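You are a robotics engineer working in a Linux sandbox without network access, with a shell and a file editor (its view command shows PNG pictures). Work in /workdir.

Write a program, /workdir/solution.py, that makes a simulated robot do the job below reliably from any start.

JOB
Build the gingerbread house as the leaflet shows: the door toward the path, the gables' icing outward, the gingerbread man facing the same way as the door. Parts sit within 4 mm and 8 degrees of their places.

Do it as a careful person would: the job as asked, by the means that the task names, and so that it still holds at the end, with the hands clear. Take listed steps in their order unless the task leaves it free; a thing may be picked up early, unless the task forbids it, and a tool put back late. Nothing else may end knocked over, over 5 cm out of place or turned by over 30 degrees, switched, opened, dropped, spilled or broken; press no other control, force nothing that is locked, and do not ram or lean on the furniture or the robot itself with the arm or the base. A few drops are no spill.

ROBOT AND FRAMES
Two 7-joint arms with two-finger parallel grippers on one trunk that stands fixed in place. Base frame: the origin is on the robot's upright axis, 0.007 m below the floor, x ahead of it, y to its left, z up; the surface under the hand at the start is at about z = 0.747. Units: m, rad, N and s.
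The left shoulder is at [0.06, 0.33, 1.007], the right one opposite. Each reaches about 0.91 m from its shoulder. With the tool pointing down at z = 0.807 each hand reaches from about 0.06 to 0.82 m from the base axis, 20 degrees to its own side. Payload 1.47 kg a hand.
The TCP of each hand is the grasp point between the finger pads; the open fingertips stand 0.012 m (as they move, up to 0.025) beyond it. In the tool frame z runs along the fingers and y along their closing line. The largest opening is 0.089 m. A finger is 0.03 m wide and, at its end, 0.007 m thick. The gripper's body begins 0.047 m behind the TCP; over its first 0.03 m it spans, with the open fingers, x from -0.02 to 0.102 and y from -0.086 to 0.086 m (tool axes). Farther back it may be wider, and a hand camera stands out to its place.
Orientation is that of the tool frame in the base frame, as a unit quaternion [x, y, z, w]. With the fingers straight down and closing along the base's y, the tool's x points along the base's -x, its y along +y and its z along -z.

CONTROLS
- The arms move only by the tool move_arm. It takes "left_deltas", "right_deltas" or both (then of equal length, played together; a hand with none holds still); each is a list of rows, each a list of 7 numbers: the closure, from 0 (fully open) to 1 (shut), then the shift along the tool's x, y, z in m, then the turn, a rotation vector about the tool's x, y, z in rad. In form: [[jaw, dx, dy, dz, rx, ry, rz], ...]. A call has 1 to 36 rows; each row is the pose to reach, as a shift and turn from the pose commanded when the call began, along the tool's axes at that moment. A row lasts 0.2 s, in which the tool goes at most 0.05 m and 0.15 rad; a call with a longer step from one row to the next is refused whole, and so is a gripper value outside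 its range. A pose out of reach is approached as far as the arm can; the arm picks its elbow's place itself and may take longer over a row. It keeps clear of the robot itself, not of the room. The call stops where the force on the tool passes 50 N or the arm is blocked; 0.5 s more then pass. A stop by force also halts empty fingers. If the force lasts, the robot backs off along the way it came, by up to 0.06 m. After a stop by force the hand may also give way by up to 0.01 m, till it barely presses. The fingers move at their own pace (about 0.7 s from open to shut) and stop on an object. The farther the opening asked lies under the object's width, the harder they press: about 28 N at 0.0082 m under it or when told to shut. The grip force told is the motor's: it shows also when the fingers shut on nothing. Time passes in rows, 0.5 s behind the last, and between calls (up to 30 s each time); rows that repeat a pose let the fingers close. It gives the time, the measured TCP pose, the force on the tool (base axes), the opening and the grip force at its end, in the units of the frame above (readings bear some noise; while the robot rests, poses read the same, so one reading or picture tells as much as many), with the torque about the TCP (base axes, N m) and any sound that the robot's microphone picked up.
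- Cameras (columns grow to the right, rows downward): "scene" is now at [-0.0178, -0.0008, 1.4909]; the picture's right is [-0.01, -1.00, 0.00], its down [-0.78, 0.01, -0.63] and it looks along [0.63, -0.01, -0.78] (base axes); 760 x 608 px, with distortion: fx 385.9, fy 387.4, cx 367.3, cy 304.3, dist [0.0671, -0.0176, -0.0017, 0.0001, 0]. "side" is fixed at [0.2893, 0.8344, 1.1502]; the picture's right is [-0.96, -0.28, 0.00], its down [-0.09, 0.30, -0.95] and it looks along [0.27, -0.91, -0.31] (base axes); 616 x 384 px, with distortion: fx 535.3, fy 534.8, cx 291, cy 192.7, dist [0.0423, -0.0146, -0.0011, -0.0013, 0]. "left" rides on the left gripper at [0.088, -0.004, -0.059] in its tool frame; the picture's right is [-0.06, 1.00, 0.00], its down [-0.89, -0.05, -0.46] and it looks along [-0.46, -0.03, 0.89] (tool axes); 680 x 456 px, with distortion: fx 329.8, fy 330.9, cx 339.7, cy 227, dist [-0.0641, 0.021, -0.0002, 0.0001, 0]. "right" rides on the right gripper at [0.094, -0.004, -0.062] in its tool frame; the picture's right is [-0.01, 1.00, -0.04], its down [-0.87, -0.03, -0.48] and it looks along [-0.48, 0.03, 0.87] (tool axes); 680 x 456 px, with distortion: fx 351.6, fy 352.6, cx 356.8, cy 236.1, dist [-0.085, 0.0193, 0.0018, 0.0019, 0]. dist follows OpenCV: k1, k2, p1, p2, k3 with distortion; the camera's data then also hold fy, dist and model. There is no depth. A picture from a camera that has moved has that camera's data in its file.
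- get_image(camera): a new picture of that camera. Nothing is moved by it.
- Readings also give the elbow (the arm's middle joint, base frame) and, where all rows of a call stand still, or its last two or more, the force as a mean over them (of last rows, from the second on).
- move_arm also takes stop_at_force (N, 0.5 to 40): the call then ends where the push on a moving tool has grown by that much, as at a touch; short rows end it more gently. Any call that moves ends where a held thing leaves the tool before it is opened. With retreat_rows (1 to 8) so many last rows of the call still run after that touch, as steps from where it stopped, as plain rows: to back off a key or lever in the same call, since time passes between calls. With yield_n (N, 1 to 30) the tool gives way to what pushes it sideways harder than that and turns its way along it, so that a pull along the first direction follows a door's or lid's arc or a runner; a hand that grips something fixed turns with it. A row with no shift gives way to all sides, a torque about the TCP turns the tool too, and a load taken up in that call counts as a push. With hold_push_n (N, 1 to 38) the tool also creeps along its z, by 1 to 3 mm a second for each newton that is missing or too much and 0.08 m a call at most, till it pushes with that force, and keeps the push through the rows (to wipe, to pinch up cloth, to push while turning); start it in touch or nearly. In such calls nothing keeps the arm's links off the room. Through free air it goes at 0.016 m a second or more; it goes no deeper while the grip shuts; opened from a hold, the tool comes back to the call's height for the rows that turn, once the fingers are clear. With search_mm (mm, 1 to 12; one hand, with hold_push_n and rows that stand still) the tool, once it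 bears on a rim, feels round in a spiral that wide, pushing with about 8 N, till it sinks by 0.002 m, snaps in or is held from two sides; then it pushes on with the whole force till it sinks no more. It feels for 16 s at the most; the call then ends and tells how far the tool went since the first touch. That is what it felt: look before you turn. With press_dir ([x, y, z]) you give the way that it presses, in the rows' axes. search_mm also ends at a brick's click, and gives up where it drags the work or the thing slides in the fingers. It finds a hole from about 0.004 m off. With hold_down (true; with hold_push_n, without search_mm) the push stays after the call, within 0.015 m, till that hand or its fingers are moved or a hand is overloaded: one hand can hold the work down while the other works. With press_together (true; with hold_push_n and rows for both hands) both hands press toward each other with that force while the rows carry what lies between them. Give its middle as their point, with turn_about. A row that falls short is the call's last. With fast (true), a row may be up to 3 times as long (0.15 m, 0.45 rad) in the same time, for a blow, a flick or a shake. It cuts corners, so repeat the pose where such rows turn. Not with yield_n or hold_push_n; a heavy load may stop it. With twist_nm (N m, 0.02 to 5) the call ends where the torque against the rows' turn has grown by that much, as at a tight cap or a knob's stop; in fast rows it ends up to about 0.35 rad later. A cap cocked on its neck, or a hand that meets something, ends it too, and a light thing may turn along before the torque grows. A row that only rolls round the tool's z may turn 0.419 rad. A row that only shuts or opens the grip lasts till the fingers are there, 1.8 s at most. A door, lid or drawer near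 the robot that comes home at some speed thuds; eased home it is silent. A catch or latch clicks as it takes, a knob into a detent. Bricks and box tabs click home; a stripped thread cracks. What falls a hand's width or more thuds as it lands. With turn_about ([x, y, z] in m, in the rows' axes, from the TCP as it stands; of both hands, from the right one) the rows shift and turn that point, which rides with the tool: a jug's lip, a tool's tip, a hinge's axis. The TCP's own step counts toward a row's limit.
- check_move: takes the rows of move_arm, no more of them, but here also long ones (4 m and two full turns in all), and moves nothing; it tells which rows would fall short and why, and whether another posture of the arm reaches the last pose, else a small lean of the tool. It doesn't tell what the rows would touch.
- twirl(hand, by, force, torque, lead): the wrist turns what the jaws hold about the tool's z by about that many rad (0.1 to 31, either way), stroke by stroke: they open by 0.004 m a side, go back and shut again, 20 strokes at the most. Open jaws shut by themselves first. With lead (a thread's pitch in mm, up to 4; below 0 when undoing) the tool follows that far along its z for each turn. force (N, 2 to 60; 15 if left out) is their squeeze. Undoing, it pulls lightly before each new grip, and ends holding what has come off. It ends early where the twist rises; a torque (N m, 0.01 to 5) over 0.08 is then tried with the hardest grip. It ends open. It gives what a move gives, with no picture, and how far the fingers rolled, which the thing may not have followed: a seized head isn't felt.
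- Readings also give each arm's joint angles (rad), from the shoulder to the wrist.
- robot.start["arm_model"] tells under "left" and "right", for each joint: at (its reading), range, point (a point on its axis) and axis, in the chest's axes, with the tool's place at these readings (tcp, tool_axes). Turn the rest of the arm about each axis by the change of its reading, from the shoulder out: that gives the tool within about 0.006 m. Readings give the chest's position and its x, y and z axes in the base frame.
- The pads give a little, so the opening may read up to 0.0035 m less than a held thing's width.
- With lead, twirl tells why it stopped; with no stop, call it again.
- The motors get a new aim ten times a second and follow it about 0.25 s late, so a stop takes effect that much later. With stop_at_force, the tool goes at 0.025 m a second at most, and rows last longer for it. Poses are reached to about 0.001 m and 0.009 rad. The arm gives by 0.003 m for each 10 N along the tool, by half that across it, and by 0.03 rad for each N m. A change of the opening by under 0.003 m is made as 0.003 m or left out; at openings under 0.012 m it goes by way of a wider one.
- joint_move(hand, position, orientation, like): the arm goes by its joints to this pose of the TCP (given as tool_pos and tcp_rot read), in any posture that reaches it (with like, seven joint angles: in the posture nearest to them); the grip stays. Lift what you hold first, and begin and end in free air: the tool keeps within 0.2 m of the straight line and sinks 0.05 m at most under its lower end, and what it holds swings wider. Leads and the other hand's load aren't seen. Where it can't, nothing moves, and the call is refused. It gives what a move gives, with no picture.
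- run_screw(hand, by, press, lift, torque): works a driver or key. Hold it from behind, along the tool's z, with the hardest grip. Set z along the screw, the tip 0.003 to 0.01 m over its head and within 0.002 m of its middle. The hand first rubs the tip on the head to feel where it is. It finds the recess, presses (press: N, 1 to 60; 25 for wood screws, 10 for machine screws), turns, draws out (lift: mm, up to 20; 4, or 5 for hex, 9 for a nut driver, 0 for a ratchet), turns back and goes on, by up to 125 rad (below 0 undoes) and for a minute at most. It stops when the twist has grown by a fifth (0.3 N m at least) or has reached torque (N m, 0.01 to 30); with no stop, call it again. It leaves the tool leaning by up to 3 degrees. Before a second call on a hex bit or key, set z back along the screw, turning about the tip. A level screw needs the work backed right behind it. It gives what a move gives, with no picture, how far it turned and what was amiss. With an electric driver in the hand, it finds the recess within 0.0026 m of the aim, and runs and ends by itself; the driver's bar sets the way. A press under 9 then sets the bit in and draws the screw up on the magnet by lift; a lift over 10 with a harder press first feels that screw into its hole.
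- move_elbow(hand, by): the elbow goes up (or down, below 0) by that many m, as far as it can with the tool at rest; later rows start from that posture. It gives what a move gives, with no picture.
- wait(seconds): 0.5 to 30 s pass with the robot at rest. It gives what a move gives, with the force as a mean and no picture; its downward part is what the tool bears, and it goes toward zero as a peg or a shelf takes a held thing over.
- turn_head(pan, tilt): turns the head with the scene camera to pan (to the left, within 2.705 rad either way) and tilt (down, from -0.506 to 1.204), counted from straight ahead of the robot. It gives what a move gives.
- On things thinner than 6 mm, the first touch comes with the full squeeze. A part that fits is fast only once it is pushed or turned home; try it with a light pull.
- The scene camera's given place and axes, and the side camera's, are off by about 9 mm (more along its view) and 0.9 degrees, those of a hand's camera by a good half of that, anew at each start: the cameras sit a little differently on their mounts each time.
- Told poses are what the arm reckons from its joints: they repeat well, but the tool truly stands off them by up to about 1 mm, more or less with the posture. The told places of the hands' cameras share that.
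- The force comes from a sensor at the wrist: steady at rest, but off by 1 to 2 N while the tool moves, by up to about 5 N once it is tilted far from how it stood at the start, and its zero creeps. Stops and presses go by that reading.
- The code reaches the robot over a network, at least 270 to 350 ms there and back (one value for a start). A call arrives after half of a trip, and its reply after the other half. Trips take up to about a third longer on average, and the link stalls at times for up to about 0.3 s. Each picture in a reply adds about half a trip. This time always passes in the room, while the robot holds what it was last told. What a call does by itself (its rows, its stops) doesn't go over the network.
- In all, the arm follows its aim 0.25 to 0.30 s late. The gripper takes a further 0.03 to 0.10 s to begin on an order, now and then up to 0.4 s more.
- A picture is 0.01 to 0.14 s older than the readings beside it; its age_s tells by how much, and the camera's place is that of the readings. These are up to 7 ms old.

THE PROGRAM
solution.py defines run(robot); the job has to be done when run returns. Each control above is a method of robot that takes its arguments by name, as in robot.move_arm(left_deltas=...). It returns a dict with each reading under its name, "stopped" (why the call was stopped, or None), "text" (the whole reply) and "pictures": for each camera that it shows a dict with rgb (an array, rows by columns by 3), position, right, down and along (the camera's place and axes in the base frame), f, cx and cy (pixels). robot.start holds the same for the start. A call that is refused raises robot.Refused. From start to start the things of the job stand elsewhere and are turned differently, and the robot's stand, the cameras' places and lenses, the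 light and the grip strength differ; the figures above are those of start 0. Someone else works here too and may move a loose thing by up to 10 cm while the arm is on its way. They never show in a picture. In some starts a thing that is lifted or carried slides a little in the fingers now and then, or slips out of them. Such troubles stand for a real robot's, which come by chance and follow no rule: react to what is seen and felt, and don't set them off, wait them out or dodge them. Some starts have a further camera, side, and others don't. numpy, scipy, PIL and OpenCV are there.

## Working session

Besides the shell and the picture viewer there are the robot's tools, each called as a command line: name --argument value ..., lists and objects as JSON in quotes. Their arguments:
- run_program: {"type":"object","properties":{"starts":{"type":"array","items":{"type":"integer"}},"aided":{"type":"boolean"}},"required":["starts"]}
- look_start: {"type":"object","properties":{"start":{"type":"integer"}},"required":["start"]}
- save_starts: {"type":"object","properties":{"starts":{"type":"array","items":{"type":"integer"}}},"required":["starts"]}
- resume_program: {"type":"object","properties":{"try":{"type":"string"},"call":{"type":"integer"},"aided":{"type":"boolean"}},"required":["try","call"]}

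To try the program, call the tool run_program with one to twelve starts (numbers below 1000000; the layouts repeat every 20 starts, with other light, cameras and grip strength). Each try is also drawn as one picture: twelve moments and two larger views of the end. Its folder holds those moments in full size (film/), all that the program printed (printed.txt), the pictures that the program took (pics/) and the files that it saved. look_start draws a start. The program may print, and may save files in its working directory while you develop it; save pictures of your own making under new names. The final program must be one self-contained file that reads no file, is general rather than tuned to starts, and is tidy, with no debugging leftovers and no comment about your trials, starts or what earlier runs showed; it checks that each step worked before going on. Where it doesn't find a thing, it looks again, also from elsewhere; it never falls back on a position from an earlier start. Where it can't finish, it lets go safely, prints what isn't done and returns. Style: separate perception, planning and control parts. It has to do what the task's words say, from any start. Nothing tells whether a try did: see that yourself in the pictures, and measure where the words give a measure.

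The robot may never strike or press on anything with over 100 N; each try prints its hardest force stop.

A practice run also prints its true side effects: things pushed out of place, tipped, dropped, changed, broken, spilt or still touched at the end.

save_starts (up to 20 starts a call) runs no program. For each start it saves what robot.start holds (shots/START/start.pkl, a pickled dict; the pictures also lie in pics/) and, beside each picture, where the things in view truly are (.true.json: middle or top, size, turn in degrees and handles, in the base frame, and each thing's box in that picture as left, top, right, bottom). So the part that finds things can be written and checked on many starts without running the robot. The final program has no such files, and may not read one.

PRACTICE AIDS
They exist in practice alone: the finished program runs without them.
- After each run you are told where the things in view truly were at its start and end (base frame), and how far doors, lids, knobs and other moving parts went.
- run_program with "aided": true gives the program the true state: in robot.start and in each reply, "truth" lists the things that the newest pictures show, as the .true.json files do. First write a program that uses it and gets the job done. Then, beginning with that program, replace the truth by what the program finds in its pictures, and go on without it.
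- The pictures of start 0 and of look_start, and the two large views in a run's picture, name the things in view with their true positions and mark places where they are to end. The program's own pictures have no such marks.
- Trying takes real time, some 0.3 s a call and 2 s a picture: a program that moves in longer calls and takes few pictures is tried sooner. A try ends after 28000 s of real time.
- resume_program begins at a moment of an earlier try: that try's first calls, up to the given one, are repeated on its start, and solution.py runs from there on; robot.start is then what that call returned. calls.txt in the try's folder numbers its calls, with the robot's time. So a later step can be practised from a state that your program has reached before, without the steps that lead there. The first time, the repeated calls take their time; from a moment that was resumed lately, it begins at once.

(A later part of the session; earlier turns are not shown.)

```bash
cd /workdir && cat src/50_survey.py src/60_job.py
```

```text
# ======================================================================================
# The job: looking
# ======================================================================================

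WORK_AREA = rectangle(0.5, 0.7, 0.65)
# Viewpoints round the base, as the wrist's roll, the slant, the side and the distance.
CALIBRATION_VIEWS = ((2.2, 35, -20, 0.30), (1.1, 12, -90, 0.26), (0, 12, 180, 0.32), (0, 35, 0, 0.30),
                     (-1.1, 38, 70, 0.27), (-2.2, 8, 0, 0.30))
# Viewpoints over a stretch of table, as the place along it, the slant and the side.
SCAN_VIEWS = ((-0.09, 30, -90), (-0.06, 10, 0), (-0.09, 35, 70), (0, 28, 180), (0.08, 35, -90), (0.06, 5, 0),
              (0.08, 35, 90), (0, 30, 0))
ROUND_VIEWS = ((0, 52, 0), (0, 12, 45), (0, 52, 90), (0, 30, 135), (0, 52, 180), (0, 12, 225), (0, 52, 270),
               (0, 30, 315))


class Surveyor:
    """Takes pictures and keeps the scene up to date."""

    def __init__(self, robot, scene, arms):
        self.robot, self.scene, self.arms = robot, scene, arms
        self.head_camera = Camera()

    def picture(self, arm):
        picture = self.robot.get_image(camera=arm.side)["pictures"][arm.side]
        arm.pose = arm.correction @ camera_pose(picture) @ inverse(arm.camera.mount)
        return View(picture, arm.camera, Thing(gripper(round(arm.width, 3), False), arm.pose), arm.motions)

    def head_picture(self, pan, tilt):
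        self.robot.turn_head(pan=pan, tilt=tilt)
        return View(self.robot.get_image(camera="scene")["pictures"]["scene"], self.head_camera)

    def face(self, arm, target, slant, azimuth, distance, roll=None):
        """Points a hand's camera at the target from about that side, and tells whether it could."""
        options = viewpoints(arm.side, self.scene, arm.aim, arm.camera.mount, arm.opening, target, slant,
                             azimuth, distance, roll)
        for tool in itertools.islice(options, 6):
            with suppress(Trouble):
                self.arms.go(arm, tool)
                return True
        return False

    def look(self, arm, *viewpoint):
        """A list with the view from there, or an empty one."""
        return [self.picture(arm)] if self.face(arm, *viewpoint) else []

    def find_fixtures(self):
        """Finds the base, the boards and the leaflet, and corrects the hands' cameras on the base."""
        scene = self.scene
        for pan, tilt in ((0, 0.9), (0.35, 0.8), (-0.35, 0.8), (0, 1.1), (0, 0.65)):
            view, scene.fixtures = self.head_picture(pan, tilt), []
            for shape in (BASE, RACK_BOARD, ROOF_BOARD, LEAFLET):
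                scene.fixtures += filter(None, [find_fixture(shape, [view], WORK_AREA, scene.table, scene.fixtures)])
            if scene.fixture(BASE) and self.calibrate():
                return
        raise Trouble("the house base was not found")

    def calibrate(self):
        """Looks at the base with both hands, and tells whether that fixed it, the table and the cameras."""
        base, views = self.scene.fixture(BASE), []
        for side, outward in (("right", -1), ("left", 1)):
            arm, home = self.arms.take_turn(side), bearing(SHOULDERS[side] - base.middle)
            for roll, slant, azimuth, distance in CALIBRATION_VIEWS:
                views += self.look(arm, base.middle, slant, home + outward * azimuth, distance, -outward * roll)
        found = calibrated(base, views)
        if found:
            offset, self.scene.table = (found.middle - base.middle)[:2], found.pose[2, 3] - SLAB
            for thing in self.scene.fixtures:
                thing.pose = shift(*offset, self.scene.table - thing.points[:, 2].min()) @ thing.pose
            base.pose = found.pose
        return bool(found)

    def scan(self, frame, tour):
        """Views of a stretch of table along the frame's y, and its corners. Parts that are gone are struck off."""
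        scene, centre = self.scene, frame[:3, 3]
        arm = self.arms.take_turn(min(SHOULDERS, key=lambda side: length(SHOULDERS[side] - centre)))
        views = [view for place, slant, azimuth in tour for view in self.look(
            arm, carried(frame, (0, place, 0.03)), slant, bearing(frame[:3, 0]) + azimuth, 0.27)]
        shown = [thing for thing in scene.things() if length(thing.middle - centre) < 0.2]
        if scene.fixture(BASE) not in shown:  # the house is only measured together with its base
            shown = set(shown) - set(scene.house())
        for fixture in scene.fixtures:
            if fixture in shown and fixture.shape is not LEAFLET:
                self.relocate(fixture, views)
        for part in sorted(scene.parts, key=lambda part: -part.middle[2]):
            if part in shown and self.confirm(part, views) is False:
                scene.parts.remove(part)
                scene.lost.append(part)
        corners = rectangle(0.18, 0.23 if tour is SCAN_VIEWS else 0.18)
        return views, corners @ frame[:2, :2].T + centre[:2]

    def search(self, near=None):
        """Finds the missing parts: first near the given point, then on the boards, then all over the table."""
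        def around(point):
            height = scene.table + 0.6 * max(0, point[2] - scene.table - 0.03)
            return [(pose(scene.fixture(BASE).pose[:3, :3], (*point[:2], height)), ROUND_VIEWS)]

        scene = self.scene
        rounds = [[(board.pose, SCAN_VIEWS) for board in map(scene.fixture, (ROOF_BOARD, RACK_BOARD)) if board]]
        rounds += [[(shift(x, y, scene.table), SCAN_VIEWS)] for y in (0, 0.33, -0.33) for x in (0.62, 0.35)]
        if near is not None:
            rounds.sort(key=lambda frames: min((length((frame[:3, 3] - near)[:2]) for frame, _ in frames), default=0))
            rounds.insert(0, around(near))
        second_looks = [[(frame @ turn("z", 25), tour) for frame, tour in frames] for frames in rounds[:3]]
        rounds += second_looks
        scene.unseen = TALLEST
        while rounds and len(scene.lost) < 2 * len(STEPS):
            if len(rounds) <= len(second_looks):  # nothing better has turned up
                scene.doubted = []
            count = len(scene.lost)
            find_parts(scene, [self.scan(*frame) for frame in rounds.pop(0)])
            if not scene.missing():
                scene.lost, scene.unseen = [], 0.0
                return
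            rounds[:0] = [around(part.middle) for part in scene.lost[count:] if part.shape in scene.missing()][:1]
        raise Trouble("not found: " + ", ".join(shape.name for shape in scene.missing()))

    def find_afresh(self, part):
        """Searches for a part that cannot be taken where it seems to be; a faint sight of it there has to wait."""
        self.scene.parts = [other for other in self.scene.parts if other is not part]
        self.scene.doubted.append(part)
        self.search(part.middle)

    def call_witness(self, arm, part, tools=()):
        """Brings the other hand to where it sees a held part's side, and leaves room for the tool poses to come."""
        other = self.arms.other(arm.side)
        home, normal = bearing(SHOULDERS[other.side] - part.middle), bearing(arm.pose[:3, 1])
        off = (home - normal + 90) % 180 - 90
        self.scene.visitors = [part] + [Thing(gripper(round(arm.width, 3), True), tool @ shift(z=-back))
                                        for tool in (arm.pose, *tools) for back in (0, HOVER)]
        for distance in (0.315, 0.37):
            if self.face(other, part.middle, 58, home - off + np.clip(off, -45, 45), distance):
                break
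        self.scene.visitors = []

    def confirm(self, part, views):
        """Whether the part is about where it was thought to be, which corrects that; None if too little shows."""
        others = self.scene.things(without=[part])
        share = visible_share(part, views, others)
        if share < HIDDEN or part in self.scene.enclosed():
            return None
        found = refitted(part, views, others)
        rigour = min(1, share / GLIMPSED) if len(views) > 1 else 1 / (1 + part.failures)
        confirmed = bool(found.score > rigour * DOUBTFUL)
        if confirmed:
            part.pose = found.pose
        return confirmed

    def seems_moved(self, part, views):
        """Whether the views speak against the place noted for a part; nothing is corrected."""
        before = copy(part)
        moved = self.confirm(part, views) is False or apart(part, before) > 0.0025
        part.pose = before.pose
        return moved

    def confirm_base(self, views, others=()):
        """Whether the base is about where it was thought to be, which corrects that."""
        scene = self.scene
        base = scene.fixture(BASE)
        found = fitted(base, views, [*scene.things(without=[base]), *others], STANDING, (8, 5, 3, 2))
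        if found.score > DOUBTFUL:
            scene.move(base, found.pose)
        return found.score > DOUBTFUL

    def relocate(self, fixture, views):
        """Notes where the views show the base or a board."""
        found = refitted_fixture(fixture, views, self.scene.things(without=[fixture]), self.scene.table)
        if found.score > DOUBTFUL:
            self.scene.move(fixture, found.pose)


# ======================================================================================
# The job: building
# ======================================================================================

ROUGH_TABLE_HEIGHT = 0.745  # for the first look; the cameras then measure it
MOST_ATTEMPTS = 16  # moves for one step
# Shifts (along and across the part) to try, in turn, when it lands on a rim.
FEELING = ((0, 0), (0, 1), (0, -1), (1, 0), (-1, 0), (1, 1), (-1, -1), (1, -1), (-1, 1), (0, 2), (0, -2), (2, 0),
           (-2, 0))


class Builder:
    """Fills the places in the leaflet's order, one checked move at a time."""

    def __init__(self, robot):
        self.scene = Scene(ROUGH_TABLE_HEIGHT)
        self.arms = Arms(robot, self.scene)
        self.surveyor = Surveyor(robot, self.scene, self.arms)
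        self.held = None  # the part in the fingers, with its pose in the tool frame
        self.attempts = [[] for _ in STEPS]  # the moves made for each step; None where there was none to make

    def build(self):
        """Works on the first empty place until a look from all sides shows the whole house."""
        for arm in self.arms.both.values():
            arm.unwind()
            self.arms.park(arm)
        self.surveyor.find_fixtures()
        self.surveyor.search()
        while None in self.scene.house() or not self.inspect():
            step = self.scene.house().index(None)
            if len(self.attempts[step]) >= MOST_ATTEMPTS or self.attempts[step].count(None) > 3:
                raise Trouble(f"the {STEPS[step][0].name} would not go in its place")
            self.advance(step)

    def advance(self, step):
        """Moves a part into the step's place, or to where it can be gripped better, or out of the way."""
        move = self.choose(step, list(filter(None, self.attempts[step]))) or self.choose(step, [])
        self.attempts[step].append(move)
        if move is None:
            print(f"{STEPS[step][0].name}: it cannot be gripped where it seems to be")
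            for part in next_parts(self.scene, step)[0]:
                self.surveyor.find_afresh(part)
            return
        arm = self.arms.both[move.side]
        try:
            if not move.grip.width:
                self.drag(arm, move)
                return
            self.take(arm, move)
            self.put(arm, move)
        except Trouble as trouble:
            print(f"{move.part.shape.name}: {trouble}")
            self.recover(arm, move)
        else:
            self.check(arm, move)

    def choose(self, step, earlier):
        """The best move that its arm can make and that does not repeat earlier ones, or None."""
        refused = []
        for move in next_moves(self.scene, step):
            if len(refused) < 25 and not move.repeats(earlier) and not any(map(move.resembles, refused)):
                if self.arms.can_make(move):
                    return move
                refused.append(move)
        return None

    def drag(self, arm, move):
        """Slides a part that cannot be gripped with the fingertips, and finds it again."""
        start, end = move.tools
        arm.open(move.grip.opening)
        self.arms.go(arm, start @ shift(z=-HOVER))
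        if not arm.follow([start, shift(z=-0.012) @ start], step=0.003, touch=2.5):
            raise Trouble("the fingers missed it")
        arm.stroke((end - start)[:3, 3])
        self.release(arm, move.grip)
        self.surveyor.search(carried(move.entry[-1], move.part.shape.middle))
        if move.part in self.scene.parts and apart(move.part, Thing(move.part.shape, move.origin)) < 0.005:
            raise Trouble("it did not slide")

    def take(self, arm, move):
        """Grips and lifts a part, looking twice on the way to see that it is still there."""
        part, grip = move.part, move.grip
        tool = inverse(part.pose) @ move.origin @ grip.tool
        arm.open(grip.opening)
        self.arms.go(arm, part.pose @ tool @ shift(z=-HOVER))
        for back in (0.038, 0.0):
            if self.surveyor.confirm(part, [self.surveyor.picture(arm)]) is False:
                raise Trouble("it is not where it was")
            ahead = part.pose @ tool @ shift(z=(inverse(part.pose @ tool) @ arm.aim)[2, 3])
            if arm.follow([ahead, part.pose @ tool @ shift(z=-back)], step=0.008, touch=4):
                if length((arm.aim - part.pose @ tool)[:3, 3]) > 0.003:
                    raise Trouble("the fingers met something")
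                arm.follow([shift(z=0.001) @ arm.aim])
        if not arm.close_on(grip.width):
            raise Trouble("the fingers missed it")
        x, _, z = (inverse(arm.pose) @ part.pose @ tool)[:3, 3]
        self.scene.parts.remove(part)
        self.held = Thing(squeezed(part.shape, grip), shift(x, 0, z) @ inverse(grip.tool))
        arm.follow([shift(z=LIFT) @ arm.aim], step=0.005)

    def tool_for(self, place):
        return place @ inverse(self.held.pose)

    def load(self, arm):
        """The held part, in the base frame."""
        return Thing(self.held.shape, arm.pose @ self.held.pose)

    def sight(self, arm, at_base):
        """Measures the held part, and the base with it. The other hand looks too, unless it is parked."""
        scene, surveyor, base = self.scene, self.surveyor, self.scene.fixture(BASE)
        own, *views = [surveyor.picture(hand) for hand in (arm, self.arms.other(arm.side)) if not hand.parked]
        part = self.load(arm)
        for view in views:
            view.visitor = Thing(gripper(round(arm.width, 3), True), arm.pose)
        others = [*scene.things(without=[base]), part]
        with_base = [view for view in (own, *views) if at_base and visible_share(base, [view], others) > HIDDEN / 2]
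        if with_base and not any(surveyor.confirm_base(some, [part]) for some in (with_base[:1], with_base)):
            surveyor.relocate(base, with_base)
            raise Trouble("the base is not where it was")
        for view in with_base[1:]:
            anchor(view, base, others)
        found = fitted_in_hand(part, arm.pose, [own, *views], scene.things())
        if views and found.score < 0.7 * DOUBTFUL:
            raise Trouble("it does not show as it was gripped")
        self.held.pose = inverse(arm.pose) @ found.pose

    def carry(self, arm, place):
        """Brings the held part to the place; if it touches something on the way, it has slid down."""
        for _ in range(4):
            if not self.arms.carry(arm, self.tool_for(place), self.held.points):
                return
            arm.follow([shift(z=0.012) @ arm.aim], step=0.005)
            self.surveyor.call_witness(arm, self.load(arm))
            self.sight(arm, False)
        raise Trouble("it keeps meeting something on its way")

    def put(self, arm, move):
        """Brings the held part in along the entry, and lets go once it is felt to rest in its place."""
        base, shape = self.scene.fixture(BASE), move.part.shape
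        *way, seat = [inverse(base.pose) @ place for place in move.entry]
        self.carry(arm, shift(z=0.02) @ move.entry[0])
        self.surveyor.call_witness(arm, self.load(arm), map(self.tool_for, move.entry))
        self.sight(arm, move.final)
        tools = [self.tool_for(place) for place in move.entry]
        slid = move.final and apart(self.held, Thing(shape, inverse(move.grip.tool))) > 0.005
        if slid and crowding_along(tools, move.grip, self.scene.points(), self.scene.table) >= IMPOSSIBLE:
            raise Trouble("it has slid too far in the fingers")
        if not arm.can_follow(tools):
            self.arms.take_turn(arm.side)
        for leg in itertools.pairwise([way[0], *way]):
            if arm.follow([self.tool_for(base.pose @ place) for place in leg], step=0.006, touch=4):
                raise Trouble("it met something on its way in")
            self.sight(arm, move.final)
        along, across = {STICK: (0.0006, 0.0006), SIDE_WALL: (0.0004, 0.001)}.get(shape, (0.0015, 0.001))
        for x, y in FEELING:
            aside = pose(position=(base.pose @ seat)[:3, :3] @ (x * along, y * across, 0) * (1, 1, 0))
            height = self.lower(arm, aside @ base.pose @ seat)
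            if height < 0.0045 or not move.final:
                break
            arm.follow([shift(z=max(0.003, LIFT - height)) @ arm.aim], step=0.004)
            self.sight(arm, True)
        else:
            raise Trouble("it does not go in")
        move.part.pose = base.pose @ seat
        self.scene.parts.append(move.part)
        self.release(arm, move.grip)

    def lower(self, arm, place):
        """Lowers the held part until it touches, and tells how high over the place it stays."""
        tool = self.tool_for(place)
        arm.follow([shift(z=max(0.0, (arm.aim - tool)[2, 3])) @ tool], step=0.004)
        if not arm.follow([shift(z=-0.007) @ tool], step=0.0012, touch=4):
            raise Trouble("nothing bears it")
        return (arm.pose - tool)[2, 3]

    def release(self, arm, grip):
        self.held = None
        arm.open(grip.opening)
        arm.follow([arm.aim @ shift(z=-HOVER)], step=0.012)

    def recover(self, arm, move):
        """Ends with free fingers and with all parts found."""
        move.part.failures += self.held is None
        if arm.holding:
            with suppress(Trouble):
                self.set_aside(arm, move)
        near = move.part.middle if self.held is None else self.load(arm).middle
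        with suppress(Trouble):
            if arm.holding:
                arm.follow([shift(z=-0.2) @ arm.aim], step=0.002, touch=3)
        with suppress(Trouble):
            self.release(arm, move.grip)
        if move.part.failures > 1:
            self.surveyor.find_afresh(move.part)
        else:
            self.surveyor.search(near * (1, 1, 0))

    def set_aside(self, arm, move):
        """Backs out of the entry, and sets the held part down on a free place."""
        self.arms.take_turn(arm.side)
        distances = [apart(self.load(arm), Thing(move.part.shape, place)) for place in move.entry[:-1]]
        if min(distances) < 0.035:
            arm.follow([self.tool_for(place) for place in move.entry[np.argmin(distances)::-1]], step=0.006, touch=8)
        move.part.pose = self.load(arm).pose
        for entry in ways_to_set_down(self.scene, move.part, arm.side, move.grip)[:4]:
            if arm.can_follow(trial_path(arm.side, arm.aim, [self.tool_for(entry[-1])])):
                return self.put(arm, replace(move, entry=entry, final=False))

    def check(self, arm, move):
        """Looks at a part that was just let go and at its neighbours; from all sides, if anything seems amiss."""
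        scene, surveyor, part = self.scene, self.surveyor, move.part
        outward = part.middle - carried(scene.fixture(BASE).pose, (0, RIDGE_Y - 0.005, 0))
        views = [surveyor.picture(arm)]
        views += surveyor.look(self.arms.take_turn(arm.side), part.middle, 40, bearing(outward), 0.23)
        surveyor.confirm_base(views)
        doubted = surveyor.confirm(part, views) is False or (move.final and part not in scene.house())
        if not doubted and mistaken(part, views, scene.things(without=[part])):
            scene.parts = [other for other in scene.parts
                           if other is not part and {other.shape, part.shape} != set(GABLES)]
        neighbours = [other for other in scene.parts if 0 < length(other.middle - part.middle) < 0.12]
        if doubted or scene.missing() or any(surveyor.seems_moved(other, views) for other in neighbours):
            surveyor.search(part.middle)

    def inspect(self):
        """Looks at the house from all sides, and tells whether all parts are in their places."""
        self.surveyor.search(carried(self.scene.fixture(BASE).pose, (0, RIDGE_Y / 2, RIDGE_Z / 2)))
        return None not in self.scene.house()

    def finish(self):
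        """Takes the hands clear and says how the house stands."""
        for arm in self.arms.both.values():
            with suppress(Trouble):
                self.arms.park(arm)
        undone = [shape.name for (shape, _), part in zip(STEPS, self.scene.house()) if part is None]
        print("Not in place: " + ", ".join(undone) if undone else "The gingerbread house is built.")


def run(robot):
    builder = Builder(robot)
    try:
        builder.build()
    except (Trouble, robot.Refused) as trouble:
        print(f"Stopped: {trouble}.")
    builder.finish()
```

```bash
cd /workdir && cat src/20_perception.py | sed -n 1,380p
```

```text
# ======================================================================================
# Perception: fitting models to the edges in pictures
# ======================================================================================

FAINT = 0.035  # the relative change of brightness per pixel that counts as half an edge
DOUBTFUL, LIKELY, CLEAR, PLAIN = 0.52, 0.62, 0.78, 0.92  # scores of a fit
HIDDEN, GLIMPSED = 0.22, 0.42  # visible shares of a thing
ERROR_SPREADS = np.repeat([0.003, np.radians(0.3), np.radians(0.09)], [3, 3, 7])


@dataclass(eq=False)
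class Camera:
    """Its errors are how it sits off its told place (six numbers) and how far its arm's joints read off (seven)."""
    mount: np.ndarray = None  # its told pose in the tool frame
    errors: np.ndarray = field(default_factory=lambda: np.zeros(len(ERROR_SPREADS)))
    white: np.ndarray = None  # how it shows white things


def camera_pose(picture):
    axes = np.array([picture["right"], picture["down"], picture["along"]]).T
    return pose(Rotation.from_matrix(axes).as_matrix(), picture["position"])


class View:
    """A picture without distortion, with its edges; its own hand, and a visitor, may show in it."""

    def __init__(self, picture, camera, hand=None, motions=np.zeros((6, 7))):
        self.told, self.camera, self.motions = camera_pose(picture), camera, motions
        self.pose, self.hand, self.visitor = self.corrected(), hand, None
        self.lens = np.array([[picture["f"], 0, picture["cx"]],
                              [0, picture.get("fy", picture["f"]), picture["cy"]], [0, 0, 1]])
        self.size = picture["rgb"].shape[1::-1]
        distortion = np.array(picture.get("dist", np.zeros(5)), float)
        maps = cv2.initUndistortRectifyMap(self.lens, distortion, None, self.lens, self.size, cv2.CV_32FC1)
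        self.rgb = cv2.remap(picture["rgb"], *maps, cv2.INTER_CUBIC, borderMode=cv2.BORDER_REPLICATE)
        smooth = cv2.GaussianBlur(self.rgb.astype(np.float32), (0, 0), 0.8)
        x, y = cv2.Scharr(smooth, -1, 1, 0, scale=1 / 32), cv2.Scharr(smooth, -1, 0, 1, scale=1 / 32)
        self.slopes = np.dstack([(x * x).mean(2), (x * y).mean(2), (y * y).mean(2), smooth.mean(2) + 20])
        if camera.white is None:
            dimmest = smooth.min(2) * (smooth.max(2) < 250)
            camera.white = np.median(smooth[dimmest >= np.percentile(dimmest, 98)], axis=0)

    def corrected(self):
        return screw(self.motions @ self.camera.errors[6:]) @ self.told @ screw(self.camera.errors[:6])

    def project(self, points):
        local = carried(inverse(self.pose), points) @ self.lens.T
        return local[..., :2] / np.maximum(local[..., 2:], 1e-3)

    def frames(self, points, border=4):
        pixels = self.project(points)
        return ((pixels > border) & (pixels < np.array(self.size) - 1 - border)).all(-1)

    def sees(self, points, things):
        """Which of the points are in the picture and hidden by nothing."""
        seen = self.frames(points)
        for thing in filter(None, [*things, self.hand, self.visitor]):
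            seen[seen] = ~hides(thing, points[seen], self.pose[:3, 3])
        return seen

    def across(self, points, directions, steps):
        """Pixels at the steps across lines through the points, and the lines' normals in the picture."""
        pixels = self.project(points)
        normals = unit(self.project(points + 1e-4 * directions) - pixels)[:, ::-1] * (-1, 1)
        return pixels[:, None] + np.asarray(steps)[..., None] * normals[:, None], normals


def sample(image, pixels):
    """The image's values at fractional pixels."""
    if not pixels.size:
        return np.zeros(pixels.shape[:-1] + image.shape[2:])
    values = cv2.remap(image, pixels.reshape(len(pixels), -1, 2).astype(np.float32), None, cv2.INTER_LINEAR,
                       borderMode=cv2.BORDER_REPLICATE)
    return values.reshape(pixels.shape[:-1] + image.shape[2:])


def hides(thing, points, eye):
    """Which of the points the thing hides from the eye."""
    back = inverse(thing.pose)
    starts = carried(back, points)
    ways = unit(carried(back, eye) - starts)
    offsets = thing.shape.middle - starts
    near = length(offsets - ways * np.maximum(dot(offsets, ways), 0)[:, None]) < thing.shape.radius
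    if near.any():
        normals = thing.shape.solids[..., :3].transpose(1, 2, 0)
        rates = ways[near] @ normals + 1e-9
        crossings = (thing.shape.solids[..., 3].T[:, None] - 1e-4 - starts[near] @ normals) / rates
        enters = np.where(rates < 0, crossings, 0.002).max(0)
        near[near] = (np.maximum(enters, 0.002) < np.where(rates > 0, crossings, 9).min(0)).any(1)
    return near


def edge_weights(shape, rays):
    """How plainly each edge shows along the rays: outlines most, creases and prints less."""
    _, directions, first, second = shape.edges.transpose(1, 0, 2)
    a, b, bend = dot(rays, first) > 0, dot(rays, second) > 0, dot(first, second)
    inner = 0.6 * (bend < 0.5) + 0.8 * (bend > 0.9999) * ramp(dot(rays, first), 0.1, 0.4)
    return ((a ^ b) + (a & b) * inner) * (1 - dot(rays, directions) ** 2)


def shown_edges(thing, view, others):
    """The thing's edge points that the view should show, and how much each counts."""
    points = thing.shape.edges[:, 0]
    weights = edge_weights(thing.shape, unit(carried(inverse(thing.pose), view.pose[:3, 3]) - points))
    index = np.flatnonzero(weights > 0.1)
    index = index[view.sees(carried(thing.pose, points[index]), [thing, *others])]
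    return index, weights[index]


def nearest_edges(view, points, directions, piped, reach):
    """For lines through the points: the way to the best edge or white line within reach (pixels), and its quality."""
    steps = np.arange(-np.ceil(reach) - 4, np.ceil(reach) + 4.1)
    pixels, normals = view.across(points, directions, steps)
    profile = sample(view.slopes, pixels).transpose(2, 0, 1)
    xx, xy, yy, brightness = profile[..., 3:-3]
    a, b = normals[:, :1], normals[:, 1:]
    energy = np.maximum(a * a * xx + 2 * a * b * xy + b * b * yy, 1e-6)
    strength = np.sqrt(energy)
    quality = energy / (energy + (FAINT * brightness) ** 2) * (energy / (xx + yy + 1e-6)) ** 4
    sides = np.stack([profile[3, piped, :-6], profile[3, piped, 6:]])
    strength[piped], quality[piped] = brightness[piped] - sides.mean(0), ramp(brightness[piped] / sides.max(0), 1, 1.25)
    before, here, after = strength[:, :-2], strength[:, 1:-1], strength[:, 2:]
    quality = quality[:, 1:-1] * (here > before) * (here >= after)
    offsets = steps[4:-4] + 0.5 * (after - before) / np.maximum(2 * here - before - after, 1e-6)
    best = np.arange(len(points)), (quality / (1 + (offsets / (0.6 * reach)) ** 2)).argmax(1)
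    return np.clip(offsets[best], -9 * reach, 9 * reach), quality[best], normals


def edge_terms(thing, view, index, weights, reach):
    """One view's misfits (pixels) and weights, the edge points, and how a shift of each changes its misfit."""
    edges, piped = thing.shape.edges[index], index >= len(thing.shape.form.edges)
    points = carried(thing.pose, edges[:, 0])
    misfits, quality, normals = nearest_edges(view, points, edges[:, 1] @ thing.pose[:3, :3].T, piped, reach)
    local = carried(inverse(view.pose), points)
    pulls = normals * view.lens.diagonal()[:2]
    pulls = np.c_[pulls, -dot(pulls, local[:, :2]) / local[:, 2]] / local[:, 2:]
    trust = weights * quality / (1 + (misfits / (0.35 * reach)) ** 2) ** 2
    return misfits, trust, points, pulls @ view.pose[:3, :3].T


def difference(a, b, centre):
    """The shift of the centre and the rotation vector that take pose b to pose a."""
    motion = a @ inverse(b)
    return np.r_[carried(motion, centre) - centre, Rotation.from_matrix(motion[:3, :3]).as_rotvec()]


def freedom(shifts, turns, axes=np.eye(3)):
    """The stiffness of a belief in a pose, from its spreads (m, degrees) along the axes."""
    frame = np.kron(np.eye(2), axes)
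    return frame @ np.diag(np.r_[np.broadcast_to(shifts, 3), np.radians(np.broadcast_to(turns, 3))] ** -2) @ frame.T


LOOSE = freedom(0.01, 10)
STANDING = freedom((0.002, 0.002, 0.0002), (0.02, 0.02, 1))
LEVEL = freedom((0.02, 0.02, 0.0005), (0.02, 0.02, 10))


def fitted(thing, views, others=(), belief=LOOSE, reaches=(5, 3, 2)):
    """The thing moved onto the edges in the views."""
    new, centre = Thing(thing.shape, thing.pose), thing.middle
    for reach in reaches:
        shown = [(view, *shown_edges(new, view, others)) for view in views]
        for _ in range(3):
            stiffness, pull = belief.copy(), belief @ difference(thing.pose, new.pose, centre)
            for view, index, weights in shown:
                misfits, trust, points, pulls = edge_terms(new, view, index, weights, reach)
                rows = np.c_[pulls, np.cross(points - centre, pulls)]
                stiffness += (rows.T * trust) @ rows / reach
                pull += (rows.T * trust) @ misfits / reach
            new.pose = about(centre, screw(np.linalg.solve(stiffness, pull))) @ new.pose
    new.score = support(new, views, others)
    return new


def polished(thing, views, others):
    """The best fit near a fitted thing, which may have settled on the wrong one of two neighbouring edges."""
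    nudges = [pose(position=0.006 * axis) for axis in np.r_[np.eye(3), -np.eye(3)]]
    nudges += [about(end, turn(axis, angle)) for end, axes in (((0, 0, 0), "xyz"), (2 * thing.shape.middle, "xy"))
               for axis in axes for angle in (-7, 7)]
    while thing.score < PLAIN:
        best = max((fitted(Thing(thing.shape, thing.pose @ nudge), views, others, freedom(0.004, 5), (8, 5, 2))
                    for nudge in [IDENTITY, *nudges]), key=score_of)
        if best.score < thing.score + 0.1:
            break
        thing = best
    return thing


def unmasked(thing, views, others):
    """The thing, or a turn of it with much the same outline, whichever explains more of the views."""
    def evidence(way):
        shown = sum(shown_edges(way, view, others)[1].sum() for view in views)
        return (way.score - 0.4) * shown * paint_support(way, views, others)

    for _ in range(2):
        ways = [fitted(Thing(thing.shape, thing.pose @ mimic), views, others, freedom(0.004, 4), (8, 5, 2))
                for mimic in thing.shape.mimics]
        best = max((way for way in ways if way.score > LIKELY), key=evidence, default=None)
        if best is None or evidence(best) < 1.15 * evidence(thing):
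            break
        thing = best
    return thing


def score_of(thing):
    return thing.score


def edge_support(thing, views, others=()):
    """The share of the thing's edges that the views bear out; low, too, if they show little of it."""
    found, expected = 0.0, 3.0
    for view in views:
        index, weights = shown_edges(thing, view, others)
        found += edge_terms(thing, view, index, weights, 4.0)[1].sum()
        expected += weights.sum()
    return found / expected


def calibrate(base, views):
    """Moves the base and finds the cameras' errors, until all views agree on its edges and on the open fingers."""
    def apply(errors):
        for view in views:
            view.camera.errors = errors[cameras.index(view.camera)]
            view.pose = view.corrected()

    def terms(view, index, weights, reach, fingers=False):
        hand = Thing(FINGERS, view.pose @ inverse(view.camera.mount @ screw(view.camera.errors[:6])))
        misfits, trust, points, pulls = edge_terms(hand if fingers else base, view, index, weights, reach)
        local, pulls = pulls @ view.pose[:3, :3], pulls * (not fingers)
        rows = np.zeros((len(points), *errors.shape))
        rows[:, cameras.index(view.camera)] = np.c_[local, np.cross(carried(inverse(view.pose), points), local),
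                                                    np.c_[pulls, np.cross(points, pulls)] @ view.motions]
        return misfits, trust, np.c_[pulls, np.cross(points - base.middle, pulls), -rows.reshape(-1, errors.size)]

    cameras = list(dict.fromkeys(view.camera for view in views))
    errors, prior = np.zeros((len(cameras), len(ERROR_SPREADS))), np.tile(ERROR_SPREADS ** -2, len(cameras))
    belief = np.diag(np.r_[freedom(0.05, (0.001, 0.001, 20)).diagonal(), prior])
    apply(errors)
    for reach in (40, 30, 22, 16, 11, 7, 5, 3, 2):
        shown = [(view, *shown_edges(base, view, ()), reach) for view in views]
        shown += [(view, np.arange(len(FINGERS.edges)), 10.0, reach, True) for view in views if reach < 20]
        for _ in range(3):
            misfits, trust, rows = map(np.concatenate, zip(*itertools.starmap(terms, shown)))
            pull = (rows.T * trust) @ misfits / reach - np.r_[np.zeros(6), prior * errors.ravel()]
            step = np.linalg.solve(belief + (rows.T * trust) @ rows / reach, pull)
            base.pose = about(base.middle, screw(step[:6])) @ base.pose
            errors += step[6:].reshape(errors.shape)
            apply(errors)
    base.score = support(base, views)


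# ======================================================================================
# Perception: colours and icing
# ======================================================================================

COLOURS = ("baked", "white", "grey", "red", "green", "pale")  # pale is white in any light or shade


def ramp(values, low, high):
    return np.clip((values - low) / (high - low), 0, 1)


def colour_shares(rgb, white):
    """How well colours match each of COLOURS, from 0 to 1."""
    red, green, blue = np.moveaxis(np.log(rgb / white + 0.03), -1, 0)
    warmth, yellowness = red - green, green - blue
    neutral = ramp(np.hypot(warmth + 0.01, 0.7 * yellowness), 0.2, 0.08)
    return np.stack([ramp(warmth, 0.15, 0.32) * ramp(warmth, 1.0, 0.75), neutral * ramp(green, -1.0, -0.6),
                     neutral * ramp(green, -0.35, -0.6) * ramp(green, -2.2, -1.7), ramp(warmth, 0.45, 0.75),
                     ramp(warmth, -0.06, -0.2), ramp(warmth, -0.2, -0.06) * ramp(warmth, 0.34, 0.17)], -1)


def facing_points(thing, view, others, points, normals, least):
    """Which points of the thing's faces the view shows at least so squarely."""
    points = carried(thing.pose, points)
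    shown = dot(normals @ thing.pose[:3, :3].T, unit(view.pose[:3, 3] - points)) > least
    shown[shown] = view.sees(points[shown], [thing, *others])
    return shown


def paint_support(thing, views, others=()):
    """How well the thing's colours are borne out, from 0 to 1."""
    shares = []
    for colour, patch in thing.shape.paint.items():
        patch = patch[::1 + len(patch) // 150]
        found = [[0.55] * 4]
        for view in views:
            points = carried(thing.pose, patch[facing_points(thing, view, others, patch[:, 0], patch[:, 1], 0.25), 0])
            rgb = sample(view.rgb, view.project(points))
            found.append(colour_shares(rgb, view.camera.white)[:, COLOURS.index(colour)])
        shares.append(np.concatenate(found).mean())
    return np.prod(shares) ** (1 / len(shares))


def support(thing, views, others=()):
    """About 1 where the views show the thing just so, and under LIKELY where they do not."""
    painted = ramp(paint_support(thing, views, others), 0.1, 0.6)
    return edge_support(thing, views, others) / thing.shape.clarity * (0.4 + 0.6 * painted)


def icing_evidence(thing, views, others=()):
    """Above 0 for each bit of the thing's icing that shows as a pale line, below 0 where none shows."""
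    evidence = 0.0
    for view in views:
        icing = thing.shape.icing
        icing = icing[facing_points(thing, view, others, icing[:, 0], icing[:, 2], 0.22)]
        points = carried(thing.pose, icing[:, 0])
        steps = np.arange(-5, 6) * 0.0007 * view.lens[0, 0] / length(points - view.pose[:3, 3])[:, None]
        pixels, _ = view.across(points, icing[:, 1] @ thing.pose[:3, :3].T, steps)
        pale = np.log(sample(view.rgb, pixels)[..., 1:].mean(-1) + 8)
        ridge = (pale[:, 3:-3] - np.maximum(pale[:, :-6], pale[:, 6:])).max(1)
        squareness = dot(icing[:, 2] @ thing.pose[:3, :3].T, unit(view.pose[:3, 3] - points))
        evidence += ((2 * ramp(ridge, 0.05, 0.25) - 0.8) * squareness).sum()
    return evidence


# ======================================================================================
# Perception: searching for things
# ======================================================================================


class Volume:
    """What the views say of each cell in a box: edges, by their direction, and colours."""
    PAIRS = np.triu_indices(3)
    ONE = 1000  # values are kept as small whole numbers, in this unit

    def __init__(self, views, low, high, cell, known=()):
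        self.views, self.low, self.cell = views, np.asarray(low), cell
        self.size = np.ceil((high - self.low) / cell).astype(int) + 1
        x, y = np.indices(self.size[:2]) * cell + self.low[:2, None, None]
        self.places = np.c_[x.ravel(), y.ravel()]
        totals = np.zeros((self.size[2], *self.size[:2], 7 + len(COLOURS)), np.int16)
        for view in views:
            spread = cell * view.lens[0, 0] / length(view.pose[:3, 3] - (high + self.low) / 2)
            layers = self.layers(view, spread, known)
            for k, total in enumerate(totals):
                plane = np.array([[0, cell, low[0]], [cell, 0, low[1]], [0, 0, low[2] + k * cell], [0, 0, 1]])
                mapping = view.lens @ inverse(view.pose)[:3] @ plane
                ahead = mapping[2, 0] * np.arange(self.size[1]) + mapping[2, 1] * np.arange(self.size[0])[:, None]
                warped = cv2.warpPerspective(layers, mapping, total.shape[1::-1], flags=cv2.WARP_INVERSE_MAP)
                total += warped * (ahead + mapping[2, 2] > 0.03)[..., None]
        self.values = totals.reshape(len(totals), -1, len(self.places))  # the means take the totals' memory
        for means, total in zip(self.values, totals.reshape(len(totals), len(self.places), -1)):
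            means[:] = (self.ONE * (total / (total[:, -1:] + 0.5 * self.ONE))).T

    def layers(self, view, spread, known):
        """For each pixel: a quadratic form that is large for directions along its edge, the colours, and 1."""
        xx, xy, yy, brightness = np.moveaxis(view.slopes, -1, 0)
        energy = np.hypot(xx - yy, 2 * xy) + 1e-6
        cosine, sine = (yy - xx) / energy, -2 * xy / energy
        rows, columns = np.indices(energy.shape, np.float32)
        angle = np.arctan2(-sine, -cosine) / 2
        crest = np.all([energy >= cv2.remap(energy, columns + s * np.cos(angle), rows + s * np.sin(angle),
                                            cv2.INTER_LINEAR) for s in (-1, 1)], 0)
        explained = np.zeros(energy.shape, np.uint8)
        for thing in known:
            edges = thing.shape.edges[shown_edges(thing, view, [other for other in known if other is not thing])[0]]
            ends = carried(thing.pose, edges[:, :1] + edges[:, 1:2] * np.array([[-0.5], [0.5]]) * SPACING)
            cv2.polylines(explained, np.rint(view.project(ends)).astype(np.int32), False, 1, 2)
        strength = crest * np.float32((1, 0.2))[explained] * energy / (energy + (1.5 * FAINT * brightness) ** 2)
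        spread = max(0.75 * spread, 1.2)
        cosine, sine = (cv2.GaussianBlur(strength * part, (0, 0), spread) * 2.5 * spread for part in (cosine, sine))
        excess = np.maximum(np.hypot(cosine, sine), 1)
        right, down, along = view.pose[:3, :3].T.astype(np.float32)
        u = right - along * ((columns - view.lens[0, 2]) / view.lens[0, 0]).astype(np.float32)[..., None]
        v = down - along * ((rows - view.lens[1, 2]) / view.lens[1, 1]).astype(np.float32)[..., None]
        form = [(cosine * (u[..., i] * u[..., j] - v[..., i] * v[..., j])
                 + sine * (u[..., i] * v[..., j] + v[..., i] * u[..., j])) * (1 + (i != j)) / excess
                / (dot(u, u) + dot(v, v)) * 2 for i, j in zip(*self.PAIRS)]
        shares = colour_shares(cv2.blur(view.rgb, (3, 3)).astype(np.float32), view.camera.white)
        layers = np.dstack([(self.ONE * layer).astype(np.int16) for layer in (*form, shares, np.ones_like(energy))])
        if view.hand:
            for side in (-1, 1):
                finger = view.hand.points[side * view.hand.shape.skin[:, 1] > 0]
                outline = cv2.convexHull(np.clip(view.project(finger), -5000, 5000).astype(np.int32))
                layers[cv2.fillConvexPoly(np.zeros(energy.shape, np.uint8), outline, 1) > 0] = 0
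        return layers
```

```bash
cd /workdir && cat src/20_perception.py | sed -n 380,690p
```

```text
    def terms(self, shape, attitude):
        """The cells that the shape would mark in the attitude, each with the layers that tell and their factors."""
        centre = self.low + self.cell * self.size * (0.5, 0.5, 0)
        rays = unit(np.array([view.pose[:3, 3] for view in self.views]) - centre) @ attitude[:3, :3]
        edges = shape.edges[drawn(edge_weights(shape, rays[:, None]).sum(0), 90)]
        directions = edges[:, 1] @ attitude[:3, :3].T
        groups = [(edges[:, 0], slice(0, 6), directions[:, self.PAIRS[0]] * directions[:, self.PAIRS[1]] / len(edges))]
        for colour, patch in shape.paint.items():
            points = patch[drawn(np.maximum(patch[:, 1] @ rays.T, 0).sum(1) + 1e-6, 16), 0]
            layer = 6 + COLOURS.index(colour)
            groups.append((points, slice(layer, layer + 1), np.full((16, 1), 0.25 / 16 / len(shape.paint))))
        for points, layers, factors in groups:
            for cell, factor in zip((carried(attitude, points) / self.cell).tolist(), factors.astype(np.float32)):
                yield cell, layers, factor

    def scores(self, terms, level):
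        """How well the terms are borne out at each place on the level."""
        count, (_, columns, storeys) = len(self.places), self.size.tolist()
        total, lift = np.zeros(count, np.float32), float(level - self.low[2]) / self.cell
        for (x, y, z), layers, factor in terms:
            offset, k = round(x) * columns + round(y), round(z + lift)
            first, last = max(0, -offset), min(count, count - offset)
            if 0 <= k < storeys and first < last:
                total[first:last] += factor.dot(self.values[k, layers, first + offset:last + offset])
        return total / self.ONE

    def candidates(self, shape, attitudes, levels, count):
        """The best distinct poses of the shape among the attitudes on the levels."""
        peaks = []
        for attitude in attitudes:
            terms = list(self.terms(shape, attitude))
            for level in levels:
                scores = self.scores(terms, level)
                grid = scores.reshape(self.size[:2])
                index = np.flatnonzero(grid == cv2.dilate(grid, np.ones((5, 5), np.uint8)))
                peaks += [Thing(shape, shift(*self.places[k], level) @ attitude, scores[k])
                          for k in index[np.argsort(-scores[index])[:6]]]
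        kept = []
        for peak in heapq.nlargest(40 * count, peaks, key=score_of):
            if len(kept) < count and all(apart(peak, other) > 2.8 * self.cell for other in kept):
                kept.append(peak)
        return kept


def drawn(weights, count):
    """Indices spread evenly over the weights."""
    return np.searchsorted(np.cumsum(weights), (np.arange(count) + 0.5) / count * weights.sum())


def apart(a, b):
    """About how far two placings of a shape are apart, not counting turns that keep its form."""
    changes = inverse(a.pose) @ b.pose @ np.array(a.shape.twins) - IDENTITY
    return length(a.shape.corners @ changes[:, :3, :3].transpose(0, 2, 1) + changes[:, None, :3, 3]).max(1).min()


def resting(shape, down):
    """The shape's pose when it rests with that side down and its middle over the origin."""
    tipped = pose(Rotation.align_vectors([-UP], [down])[0].as_matrix())
    middle = carried(tipped, shape.middle)
    return shift(-middle[0], -middle[1], -carried(tipped, shape.skin)[:, 2].min()) @ tipped


def attitudes(shape, downs, cell):
    """The shape with those sides down, at all headings that look different."""
    for down in downs:
        rest = resting(shape, down)
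        step = np.degrees(1.8 * cell / length(carried(rest, shape.skin)[:, :2]).max())
        span = 360 / sum(length(change[:3, :3] @ down - down) < 1e-3 for change in shape.twins)
        for yaw in np.linspace(0, span, int(span / step) + 2)[:-1]:
            yield turn("z", yaw) @ rest


def undersides(shape, least, most, spacing):
    """Sides that may point down: those it rests on, or those tipped by least to most degrees from these."""
    rests = unit(np.array(shape.stands + shape.lies, float))
    count = int(4 * np.pi / np.radians(spacing) ** 2)
    heights, angles = 1 - (2 * np.arange(count) + 1) / count, np.arange(count) * np.pi * (3 - np.sqrt(5))
    sphere = np.c_[np.sqrt(1 - heights ** 2)[:, None] * np.c_[np.cos(angles), np.sin(angles)], heights]
    changes = np.array(shape.twins)[:, :3, :3]
    kept = []
    for down in np.concatenate([rests, sphere]):
        twins = changes @ down
        tipped = np.degrees(np.arccos(np.clip((twins @ rests.T).max(), -1, 1)))
        if least <= tipped <= most and all((twins @ other).max() < np.cos(np.radians(0.7 * spacing)) for other in kept):
            kept.append(down)
    return kept


def clash(a, b):
    """Whether two things would have to share their room."""
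    return max(a.holds(b.points, -0.001).mean(), b.holds(a.points, -0.001).mean()) > 0.12


def possible(thing, scene):
    """Whether the thing could rest so: on something, not in it, and not a mere picture on the leaflet."""
    points, leaflet = thing.points, scene.fixture(LEAFLET)
    height = (points[:, 2] - scene.ground(points)).min()
    borne = height < 0.004 or any(other.holds(points, -0.004).any() for other in scene.things())
    printed = leaflet is not None and leaflet.holds(points, -0.03).mean() > 0.6
    return height > -0.005 and borne and not printed and not any(clash(thing, other) for other in scene.parts)


# The stages of a search: the cell's size, how far a part is tipped from a side it rests on (None: upright),
# and how high over the table it may lie.
LOW, ALOFT = (0, BOARD, 0.02), tuple(np.arange(0.05, 0.125, 0.007))
STAGES = ((0.0025, None, LOW[:2]), (0.0025, (0, 1), LOW), (0.0035, (5, 22), LOW), (0.004, (22, 90), LOW),
          (0.005, (0, 90), ALOFT))


def sifted(guesses, scene, views):
    """The guesses that are still in question once they are fitted."""
    guesses = [fitted(guess, views, scene.things(), reaches=(8, 5, 3)) for guess in guesses]
    guesses = sorted((guess for guess in guesses if guess.score > 0.5 * LIKELY and possible(guess, scene)),
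                     key=score_of, reverse=True)
    return guesses + [polished(guess, views, scene.things()) for guess in guesses[:3]]


def expected_parts(scene, views):
    """Guesses that missing parts are where they were last seen, or in their places."""
    places = [Thing(shape, scene.fixture(BASE).pose @ place) for shape, place in STEPS]
    return sifted([Thing(part.shape.form, part.pose) for part in scene.lost + places if part.shape in scene.missing()],
                  scene, views)


def guessed_parts(scene, views, corners, cell, tipped, levels):
    """Where the views suggest missing parts between the corners (x, y). Aloft, on the house, only its top is sought."""
    shapes, low, high = dict.fromkeys(shape.form for shape in scene.missing()), corners.min(0), corners.max(0)
    if levels is ALOFT:
        middle = carried(scene.fixture(BASE).pose, (0, RIDGE_Y, 0))[:2]
        shown = any(scene.house()) and (low < middle).all() and (middle < high).all()
        shapes = [shape for shape in shapes if shown and shape in (ROOF_PANEL, CHIMNEY)]
        low, high = middle - 0.13, middle + 0.13
    levels = scene.table + np.array(levels)
    volume = Volume(views, np.r_[low, scene.table], np.r_[high, levels[-1] + 0.115], cell, scene.things())
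    guesses = []
    for shape in shapes:
        downs = undersides(shape, *tipped, np.clip(np.degrees(2.5 * cell / shape.radius), 8, 14)) if tipped else [-UP]
        guesses += volume.candidates(shape, attitudes(shape, downs, cell), levels, 16)
    return sifted(guesses, scene, views)


def credibility(thing, views, others):
    """The support for a thing, marked down if few of the views could have told against it."""
    witnesses = sum(view.sees(thing.points[::12], others).mean() for view in views)
    return support(thing, views, others) * ramp(witnesses, -4, 4.5)


def adopt(scene, guesses, views, least):
    """Adds the most credible guesses to the scene, as far as such parts are missing."""
    def trusted(guess):
        return guess.score > PLAIN or not any(clash(guess, other) for other in scene.doubted)

    missing, found = scene.missing(), []
    wanted = [shape.form for shape in missing]
    while True:
        fuller = replace(scene, parts=scene.parts + found)
        guesses = [Thing(guess.shape, guess.pose, credibility(guess, views, fuller.things())) for guess in guesses
                   if guess.shape in wanted and guess.score > 0.5 * LIKELY and possible(guess, fuller)]
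        best = max(filter(trusted, guesses), key=score_of, default=None)
        if best is None or best.score < least:
            break
        found.append(unmasked(best, views, fuller.things()))
        wanted.remove(best.shape)
    found = [fitted(thing, views, fuller.things(without=[thing]), reaches=(3, 2)) for thing in found]
    scene.parts += decorated(found, missing, views, scene.things())


def find_parts(scene, scans):
    """Adds the missing parts that the scans show to the scene. Weak guesses wait until no better ones can come."""
    pools = [expected_parts(scene, views) for views, _ in scans]
    for stage, (pool, (views, corners)) in itertools.product(STAGES, zip(pools, scans)):
        if scene.missing() and len(views) > 1:
            pool += guessed_parts(scene, views, corners, *stage)
            adopt(scene, pool, views, CLEAR)
    for pool, (views, _) in zip(pools, scans):
        adopt(scene, pool, views, LIKELY)


def find_fixture(shape, views, corners, table, known):
    """The base, a board or the leaflet, if the views show it between the corners (x, y)."""
    cell = 0.008 if shape is LEAFLET else 0.005
    top = table + shape.skin[:, 2].max() + 0.015
    volume = Volume(views, np.r_[corners.min(0), table - 0.005], np.r_[corners.max(0), top], cell, known)
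    guesses = volume.candidates(shape, attitudes(shape, [-UP], cell), [table], 16)
    guesses += [Thing(shape, guess.pose @ turn("z", 180)) for guess in guesses]
    if shape is LEAFLET:  # it faces the robot, and its print has frames that look like its edges
        guesses = [Thing(shape, guess.pose @ shift(y=y)) for guess in guesses for y in (0, -0.025)
                   if dot(guess.pose[:3, 1], guess.middle) > 0]
    belief = freedom((0.02, 0.02, 0.003), (0.1, 0.1, 10))
    best = max((fitted(guess, views, known, belief) for guess in guesses), key=score_of)
    return best if best.score > 0.7 * LIKELY else None


def decorations(thing, shape, views, others):
    """The ways in which a thing may be that shape, the likeliest first, with the evidence as their scores."""
    ways = [Thing(shape, thing.pose @ change) for change in shape.alike]
    for way in ways:
        way.score = icing_evidence(way, views, others)
    return sorted(ways, key=lambda way: -way.score)


def decorated(things, wanted, views, known):
    """The things as the wanted parts that their icing shows them to be."""
    def likeliest(thing, shape):
        return decorations(thing, shape, views, [other for other in known + things if other is not thing])[0]

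    parts = []
    for form in dict.fromkeys(thing.shape for thing in things):
        alike = [thing for thing in things if thing.shape is form]
        namings = set(itertools.permutations([shape for shape in wanted if shape.form is form], len(alike)))
        parts += max((list(map(likeliest, alike, names)) for names in namings),
                     key=lambda named: sum(map(score_of, named)))
    return parts


def mistaken(thing, views, others):
    """Whether the icing in the views speaks plainly for another gable, or for the part being the other way round."""
    shapes = {shape for shape, _ in STEPS if shape.form is thing.shape.form}
    best = max(decorations(thing, shape, views, others)[0].score for shape in shapes)
    return best > icing_evidence(thing, views, others) + 0.1 * len(thing.shape.icing)


# ======================================================================================
# Perception: measuring things that are roughly known
# ======================================================================================


def calibrated(rough, views):
    """The base, found from a rough pose while the cameras are corrected, or None."""
    for yaw, x, y in [(0, 0, 0), (180, 0, 0), *((0, *0.02 * heading(side)[:2]) for side in range(0, 360, 60))]:
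        base = Thing(BASE, shift(x, y) @ rough.pose @ turn("z", yaw))
        calibrate(base, views)
        if np.percentile([edge_support(base, [view]) for view in views], 20) > 0.4:
            return base
    return None


def refitted_fixture(fixture, views, others, table):
    """The base or a board, which should be within 2 cm of where it was, but may have been moved by 10 cm."""
    def levelled(rough):
        start = shift(z=table - rough.points[:, 2].min()) @ rough.pose
        guesses = [Thing(rough.shape, start @ turn("z", yaw) @ shift(y=y))
                   for yaw in (0, 180) for y in (0, -0.02, 0.02)]
        return max((fitted(guess, views, others, LEVEL, (24, 16, 10, 6, 3)) for guess in guesses), key=score_of)

    found = [fitted(fixture, views, others, STANDING, (8, 5, 3, 2))]
    if found[-1].score < PLAIN:
        found.append(levelled(fixture))
    if found[-1].score < 1.2 * LIKELY:
        moved = find_fixture(fixture.shape, views, rectangle(0.3, 0.3, *fixture.middle[:2]), table, ())
        found += [levelled(moved)] if moved else []
    best = max(found, key=score_of)
    return best if best.score > found[0].score + 0.03 else found[0]


def visible_share(thing, views, others):
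    """The share of the thing's edges that is free to be seen, in the best of the views."""
    def share(view):
        rays = unit(carried(inverse(thing.pose), view.pose[:3, 3]) - thing.shape.edges[:, 0])
        return shown_edges(thing, view, others)[1].sum() / edge_weights(thing.shape, rays).sum()

    return max(map(share, views), default=0.0)


def refitted(thing, views, others):
    """A part that should be about where it was. One view, or a glimpse, tells too little to look farther off."""
    if len(views) == 1:
        return fitted(thing, views, others, freedom((0.001, 0.001, 0.0002), (0.7, 0.7, 1.5)), (7, 4, 2))
    found = fitted(thing, views, others, freedom(0.001, (0.7, 0.7, 1.5)), (4, 3, 2))
    if visible_share(thing, views, others) < GLIMPSED:
        return found
    return unmasked(polished(found, views, others), views, others)


def anchor(view, base, others):
    """Shifts a view's camera so that it agrees on the base."""
    found = fitted(base, [view], others, freedom(0.001, (0.02, 0.02, 0.3)), (4, 3, 2))
    view.pose = base.pose @ inverse(found.pose) @ view.pose


def fitted_in_hand(thing, tool, views, others):
    """The held part, which may have slid or turned between the pads."""
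    def merit(other):
        """A farther slide has to fit all the better."""
        return other.score / (1.04 + min(0.33, 70 * apart(other, best)))

    def slid(drops, asides, angles, reaches):
        down = -tool[2, :3] * (1, 0, 1)
        slides = (pose(position=drop * down + aside * np.cross(down, (0, 1, 0))) @ turn("y", angle)
                  for drop, aside, angle in itertools.product(drops, asides, angles))
        belief = freedom((0.003, 0.0005, 0.003), (0.5, 4, 2), tool[:3, :3])
        return max((fitted(Thing(best.shape, tool @ slide @ inverse(tool) @ best.pose), views, others, belief, reaches)
                    for slide in slides), key=merit)

    best = fitted(thing, views, others, freedom(0.0005, (0.5, 0.5, 1), tool[:3, :3]), (4, 3, 2))
    while len(views) > 1:  # the hand that holds a part cannot tell how far it has slid
        other = slid(np.arange(-1, 5) * 0.004, (-0.004, 0, 0.004), (-5, 0, 5), (7, 4, 2))
        if other.score < LIKELY:
            farther = slid(np.arange(4) * 0.008, (-0.008, 0, 0.008), range(-48, 49, 8), (12, 7, 4, 2))
            other = farther if farther.score > other.score + 0.2 else other
        if merit(other) <= best.score:
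            break
        best = other
    return best
```

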